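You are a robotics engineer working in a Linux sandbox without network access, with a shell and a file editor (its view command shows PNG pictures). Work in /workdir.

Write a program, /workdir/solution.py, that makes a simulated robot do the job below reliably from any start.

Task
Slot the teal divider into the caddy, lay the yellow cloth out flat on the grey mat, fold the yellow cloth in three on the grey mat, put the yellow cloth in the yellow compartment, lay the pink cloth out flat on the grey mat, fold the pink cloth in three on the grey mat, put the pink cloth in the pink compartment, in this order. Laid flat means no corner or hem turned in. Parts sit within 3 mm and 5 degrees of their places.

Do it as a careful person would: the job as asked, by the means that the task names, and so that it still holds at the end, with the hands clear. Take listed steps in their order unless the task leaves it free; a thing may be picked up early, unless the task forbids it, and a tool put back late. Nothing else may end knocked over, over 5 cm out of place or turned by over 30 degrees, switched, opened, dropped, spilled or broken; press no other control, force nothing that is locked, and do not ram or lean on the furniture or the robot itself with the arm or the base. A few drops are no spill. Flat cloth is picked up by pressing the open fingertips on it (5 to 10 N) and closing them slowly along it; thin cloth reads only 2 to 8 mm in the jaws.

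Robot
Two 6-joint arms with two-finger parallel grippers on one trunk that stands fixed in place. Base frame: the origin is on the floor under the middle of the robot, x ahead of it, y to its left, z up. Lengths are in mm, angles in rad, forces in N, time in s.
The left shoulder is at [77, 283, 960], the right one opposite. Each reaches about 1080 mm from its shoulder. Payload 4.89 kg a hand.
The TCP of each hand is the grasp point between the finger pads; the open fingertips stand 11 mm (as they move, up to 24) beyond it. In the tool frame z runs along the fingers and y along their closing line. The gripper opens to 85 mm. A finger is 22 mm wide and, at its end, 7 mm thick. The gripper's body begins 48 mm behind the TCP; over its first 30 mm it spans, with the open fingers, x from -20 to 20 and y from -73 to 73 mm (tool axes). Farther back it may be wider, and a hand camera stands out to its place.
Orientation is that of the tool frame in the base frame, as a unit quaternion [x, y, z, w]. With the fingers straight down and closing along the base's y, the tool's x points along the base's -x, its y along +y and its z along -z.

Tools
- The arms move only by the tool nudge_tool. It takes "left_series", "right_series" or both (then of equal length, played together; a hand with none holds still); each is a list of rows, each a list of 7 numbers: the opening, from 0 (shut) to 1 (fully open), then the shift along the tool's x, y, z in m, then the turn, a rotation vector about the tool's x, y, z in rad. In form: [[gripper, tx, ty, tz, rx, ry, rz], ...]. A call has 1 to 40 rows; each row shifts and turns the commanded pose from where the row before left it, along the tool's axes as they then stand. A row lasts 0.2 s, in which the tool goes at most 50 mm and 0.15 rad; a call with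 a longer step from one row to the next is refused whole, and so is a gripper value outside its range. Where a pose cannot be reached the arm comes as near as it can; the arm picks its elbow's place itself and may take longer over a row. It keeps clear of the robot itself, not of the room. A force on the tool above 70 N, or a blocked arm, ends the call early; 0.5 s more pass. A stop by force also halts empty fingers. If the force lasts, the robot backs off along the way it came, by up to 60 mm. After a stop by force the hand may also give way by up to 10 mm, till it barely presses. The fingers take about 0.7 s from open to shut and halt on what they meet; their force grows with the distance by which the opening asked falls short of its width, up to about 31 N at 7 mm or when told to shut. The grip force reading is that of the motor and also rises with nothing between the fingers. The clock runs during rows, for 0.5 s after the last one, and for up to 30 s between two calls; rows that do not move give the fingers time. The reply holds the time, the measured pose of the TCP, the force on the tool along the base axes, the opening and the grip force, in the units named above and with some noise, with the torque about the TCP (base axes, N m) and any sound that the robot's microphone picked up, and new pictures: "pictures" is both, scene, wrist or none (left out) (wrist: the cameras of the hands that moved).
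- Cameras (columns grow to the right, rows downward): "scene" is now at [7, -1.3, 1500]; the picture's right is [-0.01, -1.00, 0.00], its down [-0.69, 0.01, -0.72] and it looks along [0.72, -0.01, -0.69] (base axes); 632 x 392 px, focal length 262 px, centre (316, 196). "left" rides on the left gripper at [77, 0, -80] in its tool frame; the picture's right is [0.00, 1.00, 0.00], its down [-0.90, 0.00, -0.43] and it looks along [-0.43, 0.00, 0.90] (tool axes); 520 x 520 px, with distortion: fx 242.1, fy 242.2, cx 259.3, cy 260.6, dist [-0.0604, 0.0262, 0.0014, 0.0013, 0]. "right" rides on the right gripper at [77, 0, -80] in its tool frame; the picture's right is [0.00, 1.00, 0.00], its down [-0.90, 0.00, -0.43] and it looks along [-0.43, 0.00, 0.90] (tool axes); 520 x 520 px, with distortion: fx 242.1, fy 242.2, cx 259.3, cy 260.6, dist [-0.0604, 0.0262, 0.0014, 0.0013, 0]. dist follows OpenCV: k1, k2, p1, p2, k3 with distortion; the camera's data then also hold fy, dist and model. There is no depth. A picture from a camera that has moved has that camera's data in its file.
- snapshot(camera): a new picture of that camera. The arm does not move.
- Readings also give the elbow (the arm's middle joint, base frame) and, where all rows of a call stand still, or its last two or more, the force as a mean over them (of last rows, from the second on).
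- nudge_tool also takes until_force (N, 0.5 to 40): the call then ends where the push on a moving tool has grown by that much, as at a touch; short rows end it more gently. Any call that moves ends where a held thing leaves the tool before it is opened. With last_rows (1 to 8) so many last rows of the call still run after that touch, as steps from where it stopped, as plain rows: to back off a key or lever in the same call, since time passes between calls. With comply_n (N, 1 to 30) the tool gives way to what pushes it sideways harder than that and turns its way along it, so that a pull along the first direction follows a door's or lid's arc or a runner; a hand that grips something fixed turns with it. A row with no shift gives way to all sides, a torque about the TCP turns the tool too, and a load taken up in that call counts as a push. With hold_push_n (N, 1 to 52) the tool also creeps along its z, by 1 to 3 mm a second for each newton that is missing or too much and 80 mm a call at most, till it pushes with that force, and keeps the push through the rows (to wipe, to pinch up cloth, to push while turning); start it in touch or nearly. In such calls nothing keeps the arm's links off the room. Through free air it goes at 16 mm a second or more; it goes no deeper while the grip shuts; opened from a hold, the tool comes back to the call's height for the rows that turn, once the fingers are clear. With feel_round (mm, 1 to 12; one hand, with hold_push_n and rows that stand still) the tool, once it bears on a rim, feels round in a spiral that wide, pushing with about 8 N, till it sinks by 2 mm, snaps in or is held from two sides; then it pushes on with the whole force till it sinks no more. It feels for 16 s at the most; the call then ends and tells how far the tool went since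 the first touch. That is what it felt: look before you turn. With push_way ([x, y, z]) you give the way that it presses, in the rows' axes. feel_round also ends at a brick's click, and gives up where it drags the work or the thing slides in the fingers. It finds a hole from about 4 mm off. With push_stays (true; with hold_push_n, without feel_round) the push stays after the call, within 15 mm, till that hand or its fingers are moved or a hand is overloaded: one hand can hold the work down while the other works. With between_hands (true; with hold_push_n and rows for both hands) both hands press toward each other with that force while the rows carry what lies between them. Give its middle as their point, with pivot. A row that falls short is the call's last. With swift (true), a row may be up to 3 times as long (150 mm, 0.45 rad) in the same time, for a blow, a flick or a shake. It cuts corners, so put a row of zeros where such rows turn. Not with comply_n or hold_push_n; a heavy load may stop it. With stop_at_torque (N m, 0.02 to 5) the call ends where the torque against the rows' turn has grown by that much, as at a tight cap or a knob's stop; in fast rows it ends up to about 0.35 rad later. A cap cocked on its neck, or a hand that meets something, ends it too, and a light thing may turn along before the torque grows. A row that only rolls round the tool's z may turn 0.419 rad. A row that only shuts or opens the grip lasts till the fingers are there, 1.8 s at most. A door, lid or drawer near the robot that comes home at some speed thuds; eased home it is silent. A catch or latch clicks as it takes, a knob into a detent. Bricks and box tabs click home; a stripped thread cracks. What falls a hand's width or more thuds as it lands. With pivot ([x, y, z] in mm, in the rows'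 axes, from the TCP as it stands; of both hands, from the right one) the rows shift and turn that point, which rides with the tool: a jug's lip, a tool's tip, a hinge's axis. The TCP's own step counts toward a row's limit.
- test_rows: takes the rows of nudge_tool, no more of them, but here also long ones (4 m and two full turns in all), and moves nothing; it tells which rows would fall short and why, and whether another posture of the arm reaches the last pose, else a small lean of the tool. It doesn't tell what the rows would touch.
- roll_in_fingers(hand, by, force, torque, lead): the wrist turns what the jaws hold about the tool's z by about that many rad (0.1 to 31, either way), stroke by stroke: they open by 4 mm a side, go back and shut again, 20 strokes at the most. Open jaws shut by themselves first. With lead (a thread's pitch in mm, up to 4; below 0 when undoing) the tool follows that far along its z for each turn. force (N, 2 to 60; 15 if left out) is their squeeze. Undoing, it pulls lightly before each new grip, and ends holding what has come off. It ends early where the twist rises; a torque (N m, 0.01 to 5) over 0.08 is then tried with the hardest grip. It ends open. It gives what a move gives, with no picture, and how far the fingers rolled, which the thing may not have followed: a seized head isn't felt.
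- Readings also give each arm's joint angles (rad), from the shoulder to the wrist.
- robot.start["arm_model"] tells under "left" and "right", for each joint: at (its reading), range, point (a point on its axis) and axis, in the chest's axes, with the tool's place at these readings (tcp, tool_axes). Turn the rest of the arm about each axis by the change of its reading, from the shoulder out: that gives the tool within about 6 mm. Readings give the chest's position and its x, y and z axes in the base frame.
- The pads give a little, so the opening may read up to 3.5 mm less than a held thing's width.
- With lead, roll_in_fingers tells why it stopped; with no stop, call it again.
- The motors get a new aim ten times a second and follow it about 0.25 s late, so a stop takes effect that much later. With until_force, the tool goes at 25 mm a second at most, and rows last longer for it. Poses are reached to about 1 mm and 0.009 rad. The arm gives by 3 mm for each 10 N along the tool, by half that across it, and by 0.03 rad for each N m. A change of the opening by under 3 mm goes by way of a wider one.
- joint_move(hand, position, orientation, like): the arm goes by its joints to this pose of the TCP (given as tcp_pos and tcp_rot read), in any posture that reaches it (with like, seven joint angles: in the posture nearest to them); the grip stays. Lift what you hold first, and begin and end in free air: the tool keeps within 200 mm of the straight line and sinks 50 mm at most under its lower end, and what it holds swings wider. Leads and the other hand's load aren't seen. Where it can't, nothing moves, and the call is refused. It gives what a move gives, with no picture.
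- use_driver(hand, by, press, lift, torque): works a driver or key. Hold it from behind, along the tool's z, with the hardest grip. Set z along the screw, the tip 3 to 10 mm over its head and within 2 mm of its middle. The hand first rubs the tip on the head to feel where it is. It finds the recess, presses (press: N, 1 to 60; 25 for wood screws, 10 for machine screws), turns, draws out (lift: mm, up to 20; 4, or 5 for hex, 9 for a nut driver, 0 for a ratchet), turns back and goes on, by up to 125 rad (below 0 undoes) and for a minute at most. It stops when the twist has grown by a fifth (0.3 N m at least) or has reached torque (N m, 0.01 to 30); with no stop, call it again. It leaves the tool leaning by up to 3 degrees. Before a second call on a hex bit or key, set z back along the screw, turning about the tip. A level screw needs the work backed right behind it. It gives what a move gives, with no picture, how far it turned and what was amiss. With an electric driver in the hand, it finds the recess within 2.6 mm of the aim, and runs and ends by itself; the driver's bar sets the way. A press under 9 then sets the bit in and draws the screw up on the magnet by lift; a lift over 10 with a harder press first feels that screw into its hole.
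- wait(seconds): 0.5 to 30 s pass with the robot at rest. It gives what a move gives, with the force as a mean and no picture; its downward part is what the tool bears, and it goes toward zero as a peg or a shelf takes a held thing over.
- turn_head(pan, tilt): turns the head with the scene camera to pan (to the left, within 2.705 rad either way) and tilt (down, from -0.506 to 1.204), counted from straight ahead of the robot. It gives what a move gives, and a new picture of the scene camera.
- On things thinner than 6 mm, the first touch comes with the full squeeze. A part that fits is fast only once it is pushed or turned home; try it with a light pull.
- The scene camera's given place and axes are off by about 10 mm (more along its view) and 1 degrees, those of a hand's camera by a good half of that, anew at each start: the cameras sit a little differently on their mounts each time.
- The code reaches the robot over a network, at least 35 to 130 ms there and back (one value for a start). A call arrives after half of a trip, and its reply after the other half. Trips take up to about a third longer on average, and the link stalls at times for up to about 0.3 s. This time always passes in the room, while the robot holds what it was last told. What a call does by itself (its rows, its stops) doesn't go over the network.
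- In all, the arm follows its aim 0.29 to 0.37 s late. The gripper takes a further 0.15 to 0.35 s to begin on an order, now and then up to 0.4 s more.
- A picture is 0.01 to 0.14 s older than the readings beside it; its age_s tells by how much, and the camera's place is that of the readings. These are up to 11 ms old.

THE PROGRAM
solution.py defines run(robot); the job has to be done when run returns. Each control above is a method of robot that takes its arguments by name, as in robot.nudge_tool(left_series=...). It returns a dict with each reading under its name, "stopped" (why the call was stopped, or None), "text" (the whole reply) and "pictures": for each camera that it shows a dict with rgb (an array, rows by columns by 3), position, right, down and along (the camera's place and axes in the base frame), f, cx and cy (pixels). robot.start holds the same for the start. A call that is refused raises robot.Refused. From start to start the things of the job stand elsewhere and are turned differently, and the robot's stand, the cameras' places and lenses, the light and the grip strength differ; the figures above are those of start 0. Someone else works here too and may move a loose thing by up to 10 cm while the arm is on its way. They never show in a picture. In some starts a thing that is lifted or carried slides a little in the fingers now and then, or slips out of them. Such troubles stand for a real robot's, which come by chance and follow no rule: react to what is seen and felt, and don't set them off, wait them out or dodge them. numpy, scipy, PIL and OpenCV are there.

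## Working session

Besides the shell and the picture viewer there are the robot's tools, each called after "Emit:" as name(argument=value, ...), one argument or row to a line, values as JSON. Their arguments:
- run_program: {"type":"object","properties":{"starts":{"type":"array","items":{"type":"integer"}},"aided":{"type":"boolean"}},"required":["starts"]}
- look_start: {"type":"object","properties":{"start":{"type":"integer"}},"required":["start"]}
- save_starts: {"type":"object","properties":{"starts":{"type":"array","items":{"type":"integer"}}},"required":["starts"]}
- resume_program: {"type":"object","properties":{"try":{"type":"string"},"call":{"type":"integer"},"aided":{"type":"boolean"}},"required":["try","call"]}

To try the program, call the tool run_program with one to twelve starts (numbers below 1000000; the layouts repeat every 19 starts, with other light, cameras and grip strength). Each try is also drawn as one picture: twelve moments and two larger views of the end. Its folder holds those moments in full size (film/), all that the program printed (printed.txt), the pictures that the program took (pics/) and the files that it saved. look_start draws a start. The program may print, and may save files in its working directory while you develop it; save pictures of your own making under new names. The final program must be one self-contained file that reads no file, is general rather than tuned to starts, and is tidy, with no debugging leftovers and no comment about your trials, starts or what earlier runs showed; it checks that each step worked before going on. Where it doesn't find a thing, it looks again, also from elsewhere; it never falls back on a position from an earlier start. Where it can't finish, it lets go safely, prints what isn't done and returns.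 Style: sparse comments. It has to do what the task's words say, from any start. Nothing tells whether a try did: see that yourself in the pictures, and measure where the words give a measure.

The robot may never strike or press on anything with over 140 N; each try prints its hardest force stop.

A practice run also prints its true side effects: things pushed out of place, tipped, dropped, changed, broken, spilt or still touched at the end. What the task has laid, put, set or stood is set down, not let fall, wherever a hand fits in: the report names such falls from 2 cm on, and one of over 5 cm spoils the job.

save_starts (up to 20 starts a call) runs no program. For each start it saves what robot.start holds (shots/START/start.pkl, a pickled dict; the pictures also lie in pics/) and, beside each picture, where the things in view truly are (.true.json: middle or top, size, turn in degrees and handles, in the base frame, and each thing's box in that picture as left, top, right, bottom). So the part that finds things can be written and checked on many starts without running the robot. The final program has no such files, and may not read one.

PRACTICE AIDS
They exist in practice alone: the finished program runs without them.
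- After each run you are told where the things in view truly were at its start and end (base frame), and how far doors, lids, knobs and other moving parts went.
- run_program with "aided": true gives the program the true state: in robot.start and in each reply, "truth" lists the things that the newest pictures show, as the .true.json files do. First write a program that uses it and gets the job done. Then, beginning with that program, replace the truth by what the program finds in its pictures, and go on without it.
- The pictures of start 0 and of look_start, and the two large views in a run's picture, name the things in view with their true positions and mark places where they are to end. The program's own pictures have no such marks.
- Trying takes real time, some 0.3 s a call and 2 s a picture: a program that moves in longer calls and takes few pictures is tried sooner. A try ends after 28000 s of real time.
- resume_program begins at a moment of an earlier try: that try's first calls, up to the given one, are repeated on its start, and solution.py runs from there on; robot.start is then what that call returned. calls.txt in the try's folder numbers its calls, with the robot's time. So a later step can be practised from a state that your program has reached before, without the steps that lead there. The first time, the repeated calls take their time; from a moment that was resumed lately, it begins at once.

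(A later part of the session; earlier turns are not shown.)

Emit:
run_program(
  starts=[785126,327569,933157,455935,869244,930807,821407,669486,45600,589290,319603,817606],
  aided=false,
)

```text
start 785126: the program ran to its end; ended at 448 s after 228 calls; force stops 0; side effects: none; picture: runs/042_start785126/film.png
truly, at the start (base frame, mm): caddy divider middle [850.0, -88.0, 768.0], turned -95.0 degrees; yellow cloth middle [639.0, 259.0, 756.0]; grey mat top [610.0, -75.0, 742.0], turned -90.0 degrees; yellow compartment top [615.0, -335.0, 745.0], turned -90.0 degrees; pink cloth middle [810.0, 223.0, 757.0]; pink compartment top [615.0, -465.0, 745.0], turned -90.0 degrees; wash tub middle [726.0, 243.0, 757.0], turned -103.0 degrees; ring cutter middle [665.0, 420.0, 750.0], turned -90.0 degrees; tin middle [565.0, 420.0, 749.0], turned -78.0 degrees; cloth caddy middle [615.0, -400.0, 760.0], turned -90.0 degrees; pink box right side middle [641.0, 518.0, 741.0], turned to 0.0 degrees (shut 90.0, open 0.0); pink box right back ear middle [743.0, 518.0, 741.0], turned to 0.0 degrees (shut 90.0, open 0.0); pink box right front ear middle [539.0, 518.0, 741.0], turned to -0.0 degrees (shut 90.0, open 0.0); pink box right lid wing middle [843.0, 529.0, 741.0], turned to 0.0 degrees (shut 90.0, open 0.0); divider rest middle [850.0, -88.0, 749.0], turned -95.0 degrees
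truly, at the end (base frame, mm): caddy divider middle [619.0, -400.0, 767.0], turned 0.0 degrees; yellow cloth middle [627.0, -332.0, 750.0]; grey mat top [610.0, -75.0, 742.0], turned -90.0 degrees; yellow compartment top [618.0, -335.0, 745.0], turned -90.0 degrees; pink cloth middle [616.0, -464.0, 749.0]; pink compartment top [618.0, -465.0, 745.0], turned -90.0 degrees; tin middle [565.0, 420.0, 749.0], turned -78.0 degrees; pink box right front ear middle [539.0, 518.0, 741.0], turned to -0.0 degrees (shut 90.0, open 0.0); cloth caddy middle [618.0, -400.0, 760.0], turned -90.0 degrees; ring cutter middle [665.0, 420.0, 750.0], turned -90.0 degrees; pink box right side middle [641.0, 518.0, 741.0], turned to 0.0 degrees (shut 90.0, open 0.0); pink box inner wall middle [483.0, 630.0, 741.0], turned to -0.0 degrees (shut 90.0, open 0.0); pink box wall top middle [511.0, 630.0, 741.0], turned to -0.0 degrees (shut 90.0, open 0.0); pink box front wall middle [540.0, 630.0, 741.0], turned to -0.0 degrees (shut 90.0, open 0.0); pink box middle [641.0, 630.0, 741.0], turned -90.0 degrees; pink box right back ear middle [743.0, 518.0, 741.0], turned to 0.0 degrees (shut 90.0, open 0.0)
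truly, parts that move: pink box right side turns from 90 (shut) to 0 (open) degrees: 0 at the start, 0 to 0 on the way, 0 at the end; pink box right back ear turns from 90 (shut) to 0 (open) degrees: 0 at the start, 0 to 0 on the way, 0 at the end; pink box right front ear turns from 90 (shut) to 0 (open) degrees: -0 at the start, -0 to -0 on the way, -0 at the end; pink box right lid wing turns from 90 (shut) to 0 (open) degrees: 0 at the start, 0 to 0 on the way, 0 at the end; pink box inner wall turns from 90 (shut) to 0 (open) degrees: -0 at the start, -0 to -0 on the way, -0 at the end; pink box wall top turns from 90 (shut) to 0 (open) degrees: -0 at the start, -0 to -0 on the way, -0 at the end; pink box front wall turns from 90 (shut) to 0 (open) degrees: -0 at the start, -0 to -0 on the way, -0 at the end; pink box back wall turns from 90 (shut) to 0 (open) degrees: -0 at the start, -0 to -0 on the way, -0 at the end

start 327569: the program ran to its end; ended at 456 s after 236 calls; force stops 0; side effects: none; picture: runs/042_start327569/film.png
truly, at the start (base frame, mm): caddy divider middle [967.0, -86.0, 768.0], turned -112.0 degrees; yellow cloth middle [661.0, 268.0, 756.0]; grey mat top [710.0, -25.0, 742.0], turned -90.0 degrees; yellow compartment top [715.0, -285.0, 745.0], turned -90.0 degrees; pink cloth middle [835.0, 283.0, 757.0]; pink compartment top [715.0, -415.0, 745.0], turned -90.0 degrees; cloth caddy middle [715.0, -350.0, 760.0], turned -90.0 degrees; wash tub middle [750.0, 277.0, 757.0], turned -86.0 degrees
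truly, at the end (base frame, mm): caddy divider middle [719.0, -353.0, 767.0], turned -1.0 degrees; yellow cloth middle [718.0, -289.0, 750.0]; grey mat top [710.0, -25.0, 742.0], turned -90.0 degrees; yellow compartment top [720.0, -288.0, 745.0], turned -91.0 degrees; pink cloth middle [718.0, -419.0, 749.0]; pink compartment top [718.0, -418.0, 745.0], turned -91.0 degrees; tin middle [665.0, 470.0, 749.0], turned -78.0 degrees; pink box right front ear middle [639.0, 568.0, 741.0], turned to -0.0 degrees (shut 90.0, open 0.0); cloth caddy middle [719.0, -353.0, 760.0], turned -91.0 degrees; pink box inner wall middle [583.0, 680.0, 741.0], turned to -0.0 degrees (shut 90.0, open 0.0); pink box wall top middle [611.0, 680.0, 741.0], turned to -0.0 degrees (shut 90.0, open 0.0); ring cutter middle [765.0, 470.0, 750.0], turned -90.0 degrees; pink box front wall middle [640.0, 680.0, 741.0], turned to -0.0 degrees (shut 90.0, open 0.0); pink box right side middle [741.0, 568.0, 741.0], turned to 0.0 degrees (shut 90.0, open 0.0); wash tub middle [749.0, 274.0, 757.0], turned -86.0 degrees
truly, parts that move: pink box right front ear turns from 90 (shut) to 0 (open) degrees: -0 at the start, -0 to -0 on the way, -0 at the end; pink box inner wall turns from 90 (shut) to 0 (open) degrees: -0 at the start, -0 to -0 on the way, -0 at the end; pink box wall top turns from 90 (shut) to 0 (open) degrees: -0 at the start, -0 to -0 on the way, -0 at the end; pink box front wall turns from 90 (shut) to 0 (open) degrees: -0 at the start, -0 to -0 on the way, -0 at the end; pink box right side turns from 90 (shut) to 0 (open) degrees: 0 at the start, 0 to 0 on the way, 0 at the end; pink box right back ear turns from 90 (shut) to 0 (open) degrees: 0 at the start, 0 to 0 on the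 way, 0 at the end; pink box right lid wing turns from 90 (shut) to 0 (open) degrees: 0 at the start, 0 to 0 on the way, 0 at the end; pink box back wall turns from 90 (shut) to 0 (open) degrees: -0 at the start, -0 to -0 on the way, -0 at the end

start 933157: the program ran to its end; ended at 450 s after 230 calls; force stops 0; side effects: none; picture: runs/042_start933157/film.png
truly, at the start (base frame, mm): caddy divider middle [891.0, 35.0, 768.0], turned -101.0 degrees; yellow cloth middle [673.0, 321.0, 756.0]; grey mat top [660.0, 25.0, 742.0], turned -90.0 degrees; yellow compartment top [665.0, -235.0, 745.0], turned -90.0 degrees; pink cloth middle [848.0, 313.0, 757.0]; pink compartment top [665.0, -365.0, 745.0], turned -90.0 degrees; tin middle [615.0, 520.0, 749.0], turned -78.0 degrees; cloth caddy middle [665.0, -300.0, 760.0], turned -90.0 degrees; ring cutter middle [715.0, 520.0, 750.0], turned -90.0 degrees; wash tub middle [762.0, 319.0, 757.0], turned -94.0 degrees; pink box right front ear middle [589.0, 618.0, 741.0], turned to -0.0 degrees (shut 90.0, open 0.0); pink box right side middle [691.0, 618.0, 741.0], turned to 0.0 degrees (shut 90.0, open 0.0); divider rest middle [891.0, 35.0, 749.0], turned -101.0 degrees
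truly, at the end (base frame, mm): caddy divider middle [667.0, -300.0, 767.0], turned 0.0 degrees; yellow cloth middle [668.0, -234.0, 753.0]; grey mat top [660.0, 25.0, 742.0], turned -90.0 degrees; yellow compartment top [668.0, -235.0, 745.0], turned -90.0 degrees; pink cloth middle [668.0, -369.0, 750.0]; pink compartment top [668.0, -365.0, 745.0], turned -90.0 degrees; tin middle [615.0, 520.0, 749.0], turned -78.0 degrees; pink box right front ear middle [589.0, 618.0, 741.0], turned to -0.0 degrees (shut 90.0, open 0.0); cloth caddy middle [668.0, -300.0, 760.0], turned -90.0 degrees; ring cutter middle [715.0, 520.0, 750.0], turned -90.0 degrees; folded teal t-shirt middle [596.0, -706.0, 770.0], turned -89.0 degrees; pink box right side middle [691.0, 618.0, 741.0], turned to 0.0 degrees (shut 90.0, open 0.0); folded teal t-shirt middle [593.0, -715.0, 750.0], turned -91.0 degrees; pink box inner wall middle [533.0, 730.0, 741.0], turned to -0.0 degrees (shut 90.0, open 0.0); pink box wall top middle [561.0, 730.0, 741.0], turned to -0.0 degrees (shut 90.0, open 0.0); wash tub middle [762.0, 319.0, 757.0], turned -94.0 degrees
truly, parts that move: pink box right front ear turns from 90 (shut) to 0 (open) degrees: -0 at the start, -0 to -0 on the way, -0 at the end; pink box right side turns from 90 (shut) to 0 (open) degrees: 0 at the start, 0 to 0 on the way, 0 at the end; pink box inner wall turns from 90 (shut) to 0 (open) degrees: -0 at the start, -0 to -0 on the way, -0 at the end; pink box wall top turns from 90 (shut) to 0 (open) degrees: -0 at the start, -0 to -0 on the way, -0 at the end; pink box front wall turns from 90 (shut) to 0 (open) degrees: -0 at the start, -0 to -0 on the way, -0 at the end; pink box right back ear turns from 90 (shut) to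 0 (open) degrees: 0 at the start, 0 to 0 on the way, 0 at the end; pink box right lid wing turns from 90 (shut) to 0 (open) degrees: 0 at the start, 0 to 0 on the way, 0 at the end; pink box back wall turns from 90 (shut) to 0 (open) degrees: -0 at the start, -0 to -0 on the way, -0 at the end

start 455935: the program ran to its end; ended at 515 s after 267 calls; force stops 0; side effects: none; picture: runs/042_start455935/film.png
truly, at the start (base frame, mm): caddy divider middle [878.0, 23.0, 768.0], turned -84.0 degrees; yellow cloth middle [614.0, 315.0, 756.0]; grey mat top [660.0, 25.0, 742.0], turned -90.0 degrees; yellow compartment top [665.0, -235.0, 745.0], turned -90.0 degrees; pink cloth middle [789.0, 315.0, 757.0]; pink compartment top [665.0, -365.0, 745.0], turned -90.0 degrees; cloth caddy middle [665.0, -300.0, 760.0], turned -90.0 degrees; wash tub middle [703.0, 317.0, 757.0], turned -91.0 degrees; ring cutter middle [715.0, 520.0, 750.0], turned -90.0 degrees; tin middle [615.0, 520.0, 749.0], turned -78.0 degrees; divider rest middle [878.0, 23.0, 749.0], turned -84.0 degrees; pink box right side middle [691.0, 618.0, 741.0], turned to 0.0 degrees (shut 90.0, open 0.0); pink box right front ear middle [589.0, 618.0, 741.0], turned to -0.0 degrees (shut 90.0, open 0.0); pink box right back ear middle [793.0, 618.0, 741.0], turned to 0.0 degrees (shut 90.0, open 0.0)
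truly, at the end (base frame, mm): caddy divider middle [666.0, -299.0, 767.0], turned 0.0 degrees; yellow cloth middle [658.0, -238.0, 752.0]; grey mat top [660.0, 25.0, 742.0], turned -90.0 degrees; yellow compartment top [666.0, -234.0, 745.0], turned -90.0 degrees; pink cloth middle [667.0, -357.0, 754.0]; pink compartment top [666.0, -364.0, 745.0], turned -90.0 degrees; tin middle [615.0, 520.0, 749.0], turned -78.0 degrees; pink box right front ear middle [589.0, 618.0, 741.0], turned to -0.0 degrees (shut 90.0, open 0.0); cloth caddy middle [666.0, -299.0, 760.0], turned -90.0 degrees; ring cutter middle [715.0, 520.0, 750.0], turned -90.0 degrees; wash tub middle [703.0, 316.0, 757.0], turned -91.0 degrees; folded teal t-shirt middle [596.0, -706.0, 770.0], turned -89.0 degrees; pink box right side middle [691.0, 618.0, 741.0], turned to 0.0 degrees (shut 90.0, open 0.0); folded teal t-shirt middle [593.0, -715.0, 750.0], turned -91.0 degrees; pink box inner wall middle [533.0, 730.0, 741.0], turned to -0.0 degrees (shut 90.0, open 0.0); pink box wall top middle [561.0, 730.0, 741.0], turned to -0.0 degrees (shut 90.0, open 0.0)
truly, parts that move: pink box right side turns from 90 (shut) to 0 (open) degrees: 0 at the start, 0 to 0 on the way, 0 at the end; pink box right front ear turns from 90 (shut) to 0 (open) degrees: -0 at the start, -0 to -0 on the way, -0 at the end; pink box right back ear turns from 90 (shut) to 0 (open) degrees: 0 at the start, 0 to 0 on the way, 0 at the end; pink box inner wall turns from 90 (shut) to 0 (open) degrees: -0 at the start, -0 to -0 on the way, -0 at the end; pink box wall top turns from 90 (shut) to 0 (open) degrees: -0 at the start, -0 to -0 on the way, -0 at the end; pink box front wall turns from 90 (shut) to 0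 (open) degrees: -0 at the start, -0 to -0 on the way, -0 at the end; pink box right lid wing turns from 90 (shut) to 0 (open) degrees: 0 at the start, 0 to 0 on the way, 0 at the end; pink box back wall turns from 90 (shut) to 0 (open) degrees: -0 at the start, -0 to -0 on the way, -0 at the end

start 869244: the program ran to its end; ended at 503 s after 250 calls; force stops 0; side effects: none; picture: runs/042_start869244/film.png
truly, at the start (base frame, mm): caddy divider middle [880.0, -11.0, 768.0], turned -95.0 degrees; yellow cloth middle [648.0, 277.0, 756.0]; grey mat top [660.0, -25.0, 742.0], turned -90.0 degrees; yellow compartment top [665.0, -285.0, 745.0], turned -90.0 degrees; pink cloth middle [818.0, 314.0, 757.0]; pink compartment top [665.0, -415.0, 745.0], turned -90.0 degrees; cloth caddy middle [665.0, -350.0, 760.0], turned -90.0 degrees; tin middle [615.0, 470.0, 749.0], turned -78.0 degrees; wash tub middle [734.0, 298.0, 757.0], turned -79.0 degrees; ring cutter middle [715.0, 470.0, 750.0], turned -90.0 degrees; pink box right front ear middle [589.0, 568.0, 741.0], turned to -0.0 degrees (shut 90.0, open 0.0); pink box right side middle [691.0, 568.0, 741.0], turned to 0.0 degrees (shut 90.0, open 0.0); pink box right back ear middle [793.0, 568.0, 741.0], turned to 0.0 degrees (shut 90.0, open 0.0); pink box front wall middle [590.0, 680.0, 741.0], turned to -0.0 degrees (shut 90.0, open 0.0); pink box wall top middle [561.0, 680.0, 741.0], turned to -0.0 degrees (shut 90.0, open 0.0); pink box inner wall middle [533.0, 680.0, 741.0], turned to -0.0 degrees (shut 90.0, open 0.0)
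truly, at the end (base frame, mm): caddy divider middle [669.0, -350.0, 767.0], turned 0.0 degrees; yellow cloth middle [672.0, -284.0, 750.0]; grey mat top [660.0, -25.0, 742.0], turned -90.0 degrees; yellow compartment top [668.0, -285.0, 745.0], turned -90.0 degrees; pink cloth middle [672.0, -410.0, 749.0]; pink compartment top [668.0, -415.0, 745.0], turned -90.0 degrees; tin middle [615.0, 470.0, 749.0], turned -78.0 degrees; pink box right front ear middle [589.0, 568.0, 741.0], turned to -0.0 degrees (shut 90.0, open 0.0); cloth caddy middle [668.0, -350.0, 760.0], turned -90.0 degrees; ring cutter middle [715.0, 470.0, 750.0], turned -90.0 degrees; pink box inner wall middle [533.0, 680.0, 741.0], turned to -0.0 degrees (shut 90.0, open 0.0); pink box right side middle [691.0, 568.0, 741.0], turned to 0.0 degrees (shut 90.0, open 0.0); pink box wall top middle [561.0, 680.0, 741.0], turned to -0.0 degrees (shut 90.0, open 0.0); pink box front wall middle [590.0, 680.0, 741.0], turned to -0.0 degrees (shut 90.0, open 0.0); wash tub middle [736.0, 296.0, 757.0], turned -78.0 degrees; folded teal t-shirt middle [596.0, -756.0, 770.0], turned -89.0 degrees
truly, parts that move: pink box right front ear turns from 90 (shut) to 0 (open) degrees: -0 at the start, -0 to -0 on the way, -0 at the end; pink box right side turns from 90 (shut) to 0 (open) degrees: 0 at the start, 0 to 0 on the way, 0 at the end; pink box right back ear turns from 90 (shut) to 0 (open) degrees: 0 at the start, 0 to 0 on the way, 0 at the end; pink box front wall turns from 90 (shut) to 0 (open) degrees: -0 at the start, -0 to -0 on the way, -0 at the end; pink box wall top turns from 90 (shut) to 0 (open) degrees: -0 at the start, -0 to -0 on the way, -0 at the end; pink box inner wall turns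 from 90 (shut) to 0 (open) degrees: -0 at the start, -0 to -0 on the way, -0 at the end; pink box right lid wing turns from 90 (shut) to 0 (open) degrees: 0 at the start, 0 to 0 on the way, 0 at the end; pink box back wall turns from 90 (shut) to 0 (open) degrees: -0 at the start, -0 to -0 on the way, -0 at the end

start 930807: the program ran to its end; ended at 443 s after 227 calls; force stops 0; side effects: none; picture: runs/042_start930807/film.png
truly, at the start (base frame, mm): caddy divider middle [843.0, -91.0, 768.0], turned -87.0 degrees; yellow cloth middle [616.0, 233.0, 756.0]; grey mat top [610.0, -75.0, 742.0], turned -90.0 degrees; yellow compartment top [615.0, -335.0, 745.0], turned -90.0 degrees; pink cloth middle [788.0, 262.0, 757.0]; pink compartment top [615.0, -465.0, 745.0], turned -90.0 degrees; wash tub middle [704.0, 250.0, 757.0], turned -81.0 degrees; ring cutter middle [665.0, 420.0, 750.0], turned -90.0 degrees; cloth caddy middle [615.0, -400.0, 760.0], turned -90.0 degrees; tin middle [565.0, 420.0, 749.0], turned -78.0 degrees; pink box right back ear middle [743.0, 518.0, 741.0], turned to 0.0 degrees (shut 90.0, open 0.0); pink box right side middle [641.0, 518.0, 741.0], turned to 0.0 degrees (shut 90.0, open 0.0); divider rest middle [843.0, -91.0, 749.0], turned -87.0 degrees; pink box right front ear middle [539.0, 518.0, 741.0], turned to -0.0 degrees (shut 90.0, open 0.0); pink box right lid wing middle [843.0, 529.0, 741.0], turned to 0.0 degrees (shut 90.0, open 0.0); pink box back wall middle [743.0, 630.0, 741.0], turned to -0.0 degrees (shut 90.0, open 0.0)
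truly, at the end (base frame, mm): caddy divider middle [619.0, -400.0, 767.0], turned -1.0 degrees; yellow cloth middle [615.0, -335.0, 751.0]; grey mat top [610.0, -75.0, 742.0], turned -90.0 degrees; yellow compartment top [619.0, -336.0, 745.0], turned -90.0 degrees; pink cloth middle [613.0, -467.0, 750.0]; pink compartment top [618.0, -466.0, 745.0], turned -90.0 degrees; tin middle [565.0, 420.0, 749.0], turned -78.0 degrees; pink box right front ear middle [539.0, 518.0, 741.0], turned to -0.0 degrees (shut 90.0, open 0.0); cloth caddy middle [618.0, -401.0, 760.0], turned -90.0 degrees; ring cutter middle [665.0, 420.0, 750.0], turned -90.0 degrees; pink box right side middle [641.0, 518.0, 741.0], turned to 0.0 degrees (shut 90.0, open 0.0); pink box inner wall middle [483.0, 630.0, 741.0], turned to -0.0 degrees (shut 90.0, open 0.0); pink box wall top middle [511.0, 630.0, 741.0], turned to -0.0 degrees (shut 90.0, open 0.0); pink box front wall middle [540.0, 630.0, 741.0], turned to -0.0 degrees (shut 90.0, open 0.0); pink box middle [641.0, 630.0, 741.0], turned -90.0 degrees; pink box right back ear middle [743.0, 518.0, 741.0], turned to 0.0 degrees (shut 90.0, open 0.0)
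truly, parts that move: pink box right back ear turns from 90 (shut) to 0 (open) degrees: 0 at the start, 0 to 0 on the way, 0 at the end; pink box right side turns from 90 (shut) to 0 (open) degrees: 0 at the start, 0 to 0 on the way, 0 at the end; pink box right front ear turns from 90 (shut) to 0 (open) degrees: -0 at the start, -0 to -0 on the way, -0 at the end; pink box right lid wing turns from 90 (shut) to 0 (open) degrees: 0 at the start, 0 to 0 on the way, 0 at the end; pink box back wall turns from 90 (shut) to 0 (open) degrees: -0 at the start, -0 to -0 on the way, -0 at the end; pink box inner wall turns from 90 (shut) to 0 (open) degrees: -0 at the start, -0 to -0 on the way, -0 at the end; pink box wall top turns from 90 (shut) to 0 (open) degrees: -0 at the start, -0 to -0 on the way, -0 at the end; pink box front wall turns from 90 (shut) to 0 (open) degrees: -0 at the start, -0 to -0 on the way, -0 at the end

start 821407: the program ran to its end; ended at 543 s after 269 calls; force stops 0; side effects: none; picture: runs/042_start821407/film.png
truly, at the start (base frame, mm): caddy divider middle [883.0, -155.0, 768.0], turned -99.0 degrees; yellow cloth middle [690.0, 202.0, 756.0]; grey mat top [660.0, -75.0, 742.0], turned -90.0 degrees; yellow compartment top [665.0, -335.0, 745.0], turned -90.0 degrees; pink cloth middle [864.0, 209.0, 757.0]; pink compartment top [665.0, -465.0, 745.0], turned -90.0 degrees; wash tub middle [779.0, 207.0, 757.0], turned -88.0 degrees; cloth caddy middle [665.0, -400.0, 760.0], turned -90.0 degrees; tin middle [615.0, 420.0, 749.0], turned -78.0 degrees; ring cutter middle [715.0, 420.0, 750.0], turned -90.0 degrees; pink box right front ear middle [589.0, 518.0, 741.0], turned to -0.0 degrees (shut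 90.0, open 0.0); pink box right side middle [691.0, 518.0, 741.0], turned to 0.0 degrees (shut 90.0, open 0.0); divider rest middle [883.0, -155.0, 749.0], turned -99.0 degrees
truly, at the end (base frame, mm): caddy divider middle [668.0, -400.0, 767.0], turned -1.0 degrees; yellow cloth middle [678.0, -335.0, 749.0]; grey mat top [660.0, -75.0, 742.0], turned -90.0 degrees; yellow compartment top [669.0, -335.0, 745.0], turned -91.0 degrees; pink cloth middle [665.0, -464.0, 754.0]; pink compartment top [668.0, -465.0, 745.0], turned -91.0 degrees; tin middle [615.0, 420.0, 749.0], turned -78.0 degrees; pink box right front ear middle [589.0, 518.0, 741.0], turned to -0.0 degrees (shut 90.0, open 0.0); cloth caddy middle [669.0, -400.0, 760.0], turned -91.0 degrees; pink box inner wall middle [533.0, 630.0, 741.0], turned to -0.0 degrees (shut 90.0, open 0.0); pink box wall top middle [561.0, 630.0, 741.0], turned to -0.0 degrees (shut 90.0, open 0.0); pink box front wall middle [590.0, 630.0, 741.0], turned to -0.0 degrees (shut 90.0, open 0.0); ring cutter middle [715.0, 420.0, 750.0], turned -90.0 degrees; pink box right side middle [691.0, 518.0, 741.0], turned to 0.0 degrees (shut 90.0, open 0.0); pink box middle [691.0, 630.0, 741.0], turned -90.0 degrees; pink box left front ear middle [589.0, 741.0, 741.0], turned to -0.0 degrees (shut 90.0, open 0.0)
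truly, parts that move: pink box right front ear turns from 90 (shut) to 0 (open) degrees: -0 at the start, -0 to -0 on the way, -0 at the end; pink box right side turns from 90 (shut) to 0 (open) degrees: 0 at the start, 0 to 0 on the way, 0 at the end; pink box inner wall turns from 90 (shut) to 0 (open) degrees: -0 at the start, -0 to -0 on the way, -0 at the end; pink box wall top turns from 90 (shut) to 0 (open) degrees: -0 at the start, -0 to -0 on the way, -0 at the end; pink box front wall turns from 90 (shut) to 0 (open) degrees: -0 at the start, -0 to -0 on the way, -0 at the end; pink box left front ear turns from 90 (shut) to 0 (open) degrees: -0 at the start, -0 to -0 on the way, -0 at the end; pink box right back ear turns from 90 (shut) to 0 (open) degrees: 0 at the start, 0 to 0 on the way, 0 at the end; pink box right lid wing turns from 90 (shut) to 0 (open) degrees: 0 at the start, 0 to 0 on the way, 0 at the end

start 669486: the program ran to its end; ended at 473 s after 242 calls; force stops 0; side effects: none; picture: runs/042_start669486/film.png
truly, at the start (base frame, mm): caddy divider middle [1006.0, -160.0, 768.0], turned -91.0 degrees; yellow cloth middle [709.0, 200.0, 756.0]; grey mat top [760.0, -125.0, 742.0], turned -90.0 degrees; yellow compartment top [765.0, -385.0, 745.0], turned -90.0 degrees; pink cloth middle [883.0, 183.0, 757.0]; pink compartment top [765.0, -515.0, 745.0], turned -90.0 degrees; tin middle [715.0, 370.0, 749.0], turned -78.0 degrees; wash tub middle [798.0, 193.0, 757.0], turned -96.0 degrees; pink box right front ear middle [689.0, 468.0, 741.0], turned to -0.0 degrees (shut 90.0, open 0.0); ring cutter middle [815.0, 370.0, 750.0], turned -90.0 degrees
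truly, at the end (base frame, mm): caddy divider middle [769.0, -451.0, 767.0], turned 0.0 degrees; yellow cloth middle [775.0, -384.0, 751.0]; grey mat top [760.0, -125.0, 742.0], turned -90.0 degrees; yellow compartment top [770.0, -387.0, 745.0], turned -90.0 degrees; pink cloth middle [771.0, -524.0, 750.0]; pink compartment top [769.0, -517.0, 745.0], turned -90.0 degrees; pink box inner wall middle [633.0, 580.0, 741.0], turned to -0.0 degrees (shut 90.0, open 0.0); pink box right front ear middle [689.0, 468.0, 741.0], turned to -0.0 degrees (shut 90.0, open 0.0); pink box wall top middle [661.0, 580.0, 741.0], turned to -0.0 degrees (shut 90.0, open 0.0); tin middle [715.0, 370.0, 749.0], turned -78.0 degrees; pink box front wall middle [690.0, 580.0, 741.0], turned to -0.0 degrees (shut 90.0, open 0.0); cloth caddy middle [770.0, -452.0, 760.0], turned -90.0 degrees; pink box right side middle [791.0, 468.0, 741.0], turned to 0.0 degrees (shut 90.0, open 0.0); pink box left front ear middle [689.0, 691.0, 741.0], turned to -0.0 degrees (shut 90.0, open 0.0)
truly, parts that move: pink box right front ear turns from 90 (shut) to 0 (open) degrees: -0 at the start, -0 to -0 on the way, -0 at the end; pink box inner wall turns from 90 (shut) to 0 (open) degrees: -0 at the start, -0 to -0 on the way, -0 at the end; pink box wall top turns from 90 (shut) to 0 (open) degrees: -0 at the start, -0 to -0 on the way, -0 at the end; pink box front wall turns from 90 (shut) to 0 (open) degrees: -0 at the start, -0 to -0 on the way, -0 at the end; pink box right side turns from 90 (shut) to 0 (open) degrees: 0 at the start, 0 to 0 on the way, 0 at the end; pink box left front ear turns from 90 (shut) to 0 (open) degrees: -0 at the start, -0 to -0 on the way, -0 at the end;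 pink box right back ear turns from 90 (shut) to 0 (open) degrees: 0 at the start, 0 to 0 on the way, 0 at the end; pink box right lid wing turns from 90 (shut) to 0 (open) degrees: 0 at the start, 0 to 0 on the way, 0 at the end

start 45600: the program ran to its end; ended at 537 s after 271 calls; force stops 0; side effects: none; picture: runs/042_start45600/film.png
truly, at the start (base frame, mm): caddy divider middle [1021.0, -112.0, 768.0], turned -69.0 degrees; yellow cloth middle [703.0, 300.0, 756.0]; grey mat top [760.0, -25.0, 742.0], turned -90.0 degrees; yellow compartment top [765.0, -285.0, 745.0], turned -90.0 degrees; pink cloth middle [877.0, 318.0, 757.0]; pink compartment top [765.0, -415.0, 745.0], turned -90.0 degrees; cloth caddy middle [765.0, -350.0, 760.0], turned -90.0 degrees; wash tub middle [792.0, 311.0, 757.0], turned -85.0 degrees; tin middle [715.0, 470.0, 749.0], turned -78.0 degrees
truly, at the end (base frame, mm): caddy divider middle [775.0, -349.0, 767.0], turned 0.0 degrees; yellow cloth middle [772.0, -283.0, 751.0]; grey mat top [760.0, -25.0, 742.0], turned -90.0 degrees; yellow compartment top [774.0, -284.0, 745.0], turned -90.0 degrees; pink cloth middle [782.0, -409.0, 754.0]; pink compartment top [773.0, -414.0, 745.0], turned -90.0 degrees; tin middle [715.0, 470.0, 749.0], turned -78.0 degrees; pink box right front ear middle [689.0, 568.0, 741.0], turned to -0.0 degrees (shut 90.0, open 0.0); pink box inner wall middle [633.0, 680.0, 741.0], turned to -0.0 degrees (shut 90.0, open 0.0); cloth caddy middle [774.0, -349.0, 760.0], turned -90.0 degrees; pink box wall top middle [661.0, 680.0, 741.0], turned to -0.0 degrees (shut 90.0, open 0.0); pink box front wall middle [690.0, 680.0, 741.0], turned to -0.0 degrees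 (shut 90.0, open 0.0); ring cutter middle [815.0, 470.0, 750.0], turned -90.0 degrees
truly, parts that move: pink box right front ear turns from 90 (shut) to 0 (open) degrees: -0 at the start, -0 to -0 on the way, -0 at the end; pink box inner wall turns from 90 (shut) to 0 (open) degrees: -0 at the start, -0 to -0 on the way, -0 at the end; pink box wall top turns from 90 (shut) to 0 (open) degrees: -0 at the start, -0 to -0 on the way, -0 at the end; pink box front wall turns from 90 (shut) to 0 (open) degrees: -0 at the start, -0 to -0 on the way, -0 at the end; pink box right side turns from 90 (shut) to 0 (open) degrees: 0 at the start, 0 to 0 on the way, 0 at the end; pink box right back ear turns from 90 (shut) to 0 (open) degrees: 0 at the start, 0 to 0 on the way, 0 at the end; pink box right lid wing turns from 90 (shut) to 0 (open) degrees: 0 at the start, 0 to 0 on the way, 0 at the end; pink box back wall turns from 90 (shut) to 0 (open) degrees: -0 at the start, -0 to -0 on the way, -0 at the end

start 589290: the program ran to its end; ended at 482 s after 252 calls; force stops 0; side effects: none; picture: runs/042_start589290/film.png
truly, at the start (base frame, mm): caddy divider middle [898.0, -115.0, 768.0], turned -71.0 degrees; yellow cloth middle [608.0, 331.0, 756.0]; grey mat top [660.0, 25.0, 742.0], turned -90.0 degrees; yellow compartment top [665.0, -235.0, 745.0], turned -90.0 degrees; pink cloth middle [781.0, 349.0, 757.0]; pink compartment top [665.0, -365.0, 745.0], turned -90.0 degrees; wash tub middle [696.0, 342.0, 757.0], turned -85.0 degrees; tin middle [615.0, 520.0, 749.0], turned -78.0 degrees; ring cutter middle [715.0, 520.0, 750.0], turned -90.0 degrees; cloth caddy middle [665.0, -300.0, 760.0], turned -90.0 degrees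; pink box right side middle [691.0, 618.0, 741.0], turned to 0.0 degrees (shut 90.0, open 0.0); pink box right front ear middle [589.0, 618.0, 741.0], turned to -0.0 degrees (shut 90.0, open 0.0); pink box right back ear middle [793.0, 618.0, 741.0], turned to 0.0 degrees (shut 90.0, open 0.0); divider rest middle [898.0, -115.0, 749.0], turned -71.0 degrees; pink box right lid wing middle [893.0, 629.0, 741.0], turned to 0.0 degrees (shut 90.0, open 0.0); pink box middle [691.0, 730.0, 741.0], turned -90.0 degrees
truly, at the end (base frame, mm): caddy divider middle [670.0, -304.0, 767.0], turned -1.0 degrees; yellow cloth middle [668.0, -243.0, 751.0]; grey mat top [660.0, 25.0, 742.0], turned -90.0 degrees; yellow compartment top [671.0, -239.0, 745.0], turned -91.0 degrees; pink cloth middle [666.0, -362.0, 752.0]; pink compartment top [668.0, -369.0, 745.0], turned -91.0 degrees; tin middle [615.0, 520.0, 749.0], turned -78.0 degrees; pink box right front ear middle [589.0, 618.0, 741.0], turned to -0.0 degrees (shut 90.0, open 0.0); cloth caddy middle [670.0, -304.0, 760.0], turned -91.0 degrees; wash tub middle [696.0, 341.0, 757.0], turned -85.0 degrees; ring cutter middle [715.0, 520.0, 750.0], turned -90.0 degrees; folded teal t-shirt middle [596.0, -706.0, 770.0], turned -89.0 degrees; pink box right side middle [691.0, 618.0, 741.0], turned to 0.0 degrees (shut 90.0, open 0.0); folded teal t-shirt middle [593.0, -715.0, 750.0], turned -91.0 degrees; pink box inner wall middle [533.0, 730.0, 741.0], turned to -0.0 degrees (shut 90.0, open 0.0); pink box wall top middle [561.0, 730.0, 741.0], turned to -0.0 degrees (shut 90.0, open 0.0)
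truly, parts that move: pink box right side turns from 90 (shut) to 0 (open) degrees: 0 at the start, 0 to 0 on the way, 0 at the end; pink box right front ear turns from 90 (shut) to 0 (open) degrees: -0 at the start, -0 to -0 on the way, -0 at the end; pink box right back ear turns from 90 (shut) to 0 (open) degrees: 0 at the start, 0 to 0 on the way, 0 at the end; pink box right lid wing turns from 90 (shut) to 0 (open) degrees: 0 at the start, 0 to 0 on the way, 0 at the end; pink box inner wall turns from 90 (shut) to 0 (open) degrees: -0 at the start, -0 to -0 on the way, -0 at the end; pink box wall top turns from 90 (shut) to 0 (open) degrees: -0 at the start, -0 to -0 on the way, -0 at the end; pink box front wall turns from 90 (shut) to 0 (open) degrees: -0 at the start, -0 to -0 on the way, -0 at the end; pink box back wall turns from 90 (shut) to 0 (open) degrees: -0 at the start, -0 to -0 on the way, -0 at the end

start 319603: the program ran to its end; ended at 634 s after 332 calls; force stops 0; side effects: none; picture: runs/042_start319603/film.png
truly, at the start (base frame, mm): caddy divider middle [845.0, -175.0, 768.0], turned -98.0 degrees; yellow cloth middle [555.0, 252.0, 756.0]; grey mat top [610.0, -75.0, 742.0], turned -90.0 degrees; yellow compartment top [615.0, -335.0, 745.0], turned -90.0 degrees; pink cloth middle [729.0, 261.0, 757.0]; pink compartment top [615.0, -465.0, 745.0], turned -90.0 degrees; cloth caddy middle [615.0, -400.0, 760.0], turned -90.0 degrees; wash tub middle [644.0, 258.0, 757.0], turned -88.0 degrees; ring cutter middle [665.0, 420.0, 750.0], turned -90.0 degrees; tin middle [565.0, 420.0, 749.0], turned -78.0 degrees; divider rest middle [845.0, -175.0, 749.0], turned -98.0 degrees; pink box right side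 middle [641.0, 518.0, 741.0], turned to 0.0 degrees (shut 90.0, open 0.0); pink box right front ear middle [539.0, 518.0, 741.0], turned to -0.0 degrees (shut 90.0, open 0.0)
truly, at the end (base frame, mm): caddy divider middle [617.0, -399.0, 767.0], turned 0.0 degrees; yellow cloth middle [605.0, -339.0, 753.0]; grey mat top [610.0, -75.0, 742.0], turned -90.0 degrees; yellow compartment top [618.0, -335.0, 745.0], turned -90.0 degrees; pink cloth middle [618.0, -462.0, 749.0]; pink compartment top [618.0, -465.0, 745.0], turned -90.0 degrees; tin middle [565.0, 420.0, 749.0], turned -78.0 degrees; pink box right front ear middle [539.0, 518.0, 741.0], turned to -0.0 degrees (shut 90.0, open 0.0); cloth caddy middle [618.0, -400.0, 760.0], turned -90.0 degrees; ring cutter middle [665.0, 420.0, 750.0], turned -90.0 degrees; pink box right side middle [641.0, 518.0, 741.0], turned to 0.0 degrees (shut 90.0, open 0.0); pink box inner wall middle [483.0, 630.0, 741.0], turned to -0.0 degrees (shut 90.0, open 0.0); pink box wall top middle [511.0, 630.0, 741.0], turned to -0.0 degrees (shut 90.0, open 0.0); pink box front wall middle [540.0, 630.0, 741.0], turned to -0.0 degrees (shut 90.0, open 0.0); wash tub middle [643.0, 256.0, 757.0], turned -88.0 degrees; pink box middle [641.0, 630.0, 741.0], turned -90.0 degrees
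truly, parts that move: pink box right side turns from 90 (shut) to 0 (open) degrees: 0 at the start, 0 to 0 on the way, 0 at the end; pink box right front ear turns from 90 (shut) to 0 (open) degrees: -0 at the start, -0 to -0 on the way, -0 at the end; pink box inner wall turns from 90 (shut) to 0 (open) degrees: -0 at the start, -0 to -0 on the way, -0 at the end; pink box wall top turns from 90 (shut) to 0 (open) degrees: -0 at the start, -0 to -0 on the way, -0 at the end; pink box front wall turns from 90 (shut) to 0 (open) degrees: -0 at the start, -0 to -0 on the way, -0 at the end; pink box right back ear turns from 90 (shut) to 0 (open) degrees: 0 at the start, 0 to 0 on the way, 0 at the end; pink box right lid wing turns from 90 (shut) to 0 (open) degrees: 0 at the start, 0 to 0 on the way, 0 at the end; pink box back wall turns from 90 (shut) to 0 (open) degrees: -0 at the start, -0 to -0 on the way, -0 at the end

start 817606: the program ran to its end; ended at 539 s after 270 calls; force stops 0; side effects: none; picture: runs/042_start817606/film.png
truly, at the start (base frame, mm): caddy divider middle [1010.0, -75.0, 768.0], turned -112.0 degrees; yellow cloth middle [702.0, 311.0, 756.0]; grey mat top [760.0, 25.0, 742.0], turned -90.0 degrees; yellow compartment top [765.0, -235.0, 745.0], turned -90.0 degrees; pink cloth middle [876.0, 313.0, 757.0]; pink compartment top [765.0, -365.0, 745.0], turned -90.0 degrees; cloth caddy middle [765.0, -300.0, 760.0], turned -90.0 degrees; wash tub middle [791.0, 314.0, 757.0], turned -90.0 degrees; tin middle [715.0, 520.0, 749.0], turned -78.0 degrees
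truly, at the end (base frame, mm): caddy divider middle [768.0, -304.0, 767.0], turned -1.0 degrees; yellow cloth middle [761.0, -243.0, 752.0]; grey mat top [760.0, 25.0, 742.0], turned -90.0 degrees; yellow compartment top [769.0, -240.0, 745.0], turned -91.0 degrees; pink cloth middle [771.0, -364.0, 751.0]; pink compartment top [768.0, -370.0, 745.0], turned -91.0 degrees; tin middle [715.0, 520.0, 749.0], turned -78.0 degrees; pink box right front ear middle [689.0, 618.0, 741.0], turned to -0.0 degrees (shut 90.0, open 0.0); cloth caddy middle [768.0, -305.0, 760.0], turned -91.0 degrees; folded teal t-shirt middle [696.0, -706.0, 770.0], turned -89.0 degrees
truly, parts that move: pink box right front ear turns from 90 (shut) to 0 (open) degrees: -0 at the start, -0 to -0 on the way, -0 at the end; pink box right side turns from 90 (shut) to 0 (open) degrees: 0 at the start, 0 to 0 on the way, 0 at the end; pink box right back ear turns from 90 (shut) to 0 (open) degrees: 0 at the start, 0 to 0 on the way, 0 at the end; pink box right lid wing turns from 90 (shut) to 0 (open) degrees: 0 at the start, 0 to 0 on the way, 0 at the end; pink box front wall turns from 90 (shut) to 0 (open) degrees: -0 at the start, -0 to -0 on the way, -0 at the end; pink box wall top turns from 90 (shut) to 0 (open) degrees: -0 at the start, -0 to -0 on the way, -0 at the end; pink box back wall turns from 90 (shut) to 0 (open) degrees: -0 at the start, -0 to -0 on the way, -0 at the end
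```

```bash
cd /workdir; cp solution.py dev/final_042.py; wc -c runs/042_start*/printed.txt | tail -1; python3 dev/verify.py 042
```

```text
0 total
45600: yellow ooooF flat 262 folded 90 | pink oooF flat 263 folded 84 |
319603: yellow ooF...ooooF flat 261 folded 89 | pink oooF flat 262 folded 86 |
327569: yellow ooooF flat 257 folded 90 | pink .ooF flat 257 folded 87 |
455935: yellow .oooF flat 256 folded 84 | pink .ooF flat 256 folded 84 |
589290: yellow ..ooF flat 251 folded 86 | pink .ooF flat 253 folded 83 |
669486: yellow ooooF flat 256 folded 88 | pink .ooF flat 257 folded 86 |
785126: yellow .oF flat 248 folded 88 | pink ..oF flat 250 folded 86 |
817606: yellow .ooF flat 255 folded 86 | pink .ooF flat 254 folded 87 |
821407: yellow ooF flat 254 folded 85 | pink oooooooF flat 255 folded 89 |
869244: yellow .oooF flat 257 folded 87 | pink oooF flat 257 folded 83 |
930807: yellow ....F flat 151 folded 224 | pink .F flat 148 folded 228 |
933157: yellow .oooF flat 257 folded 89 | pink oooF flat 257 folded 87 |
```

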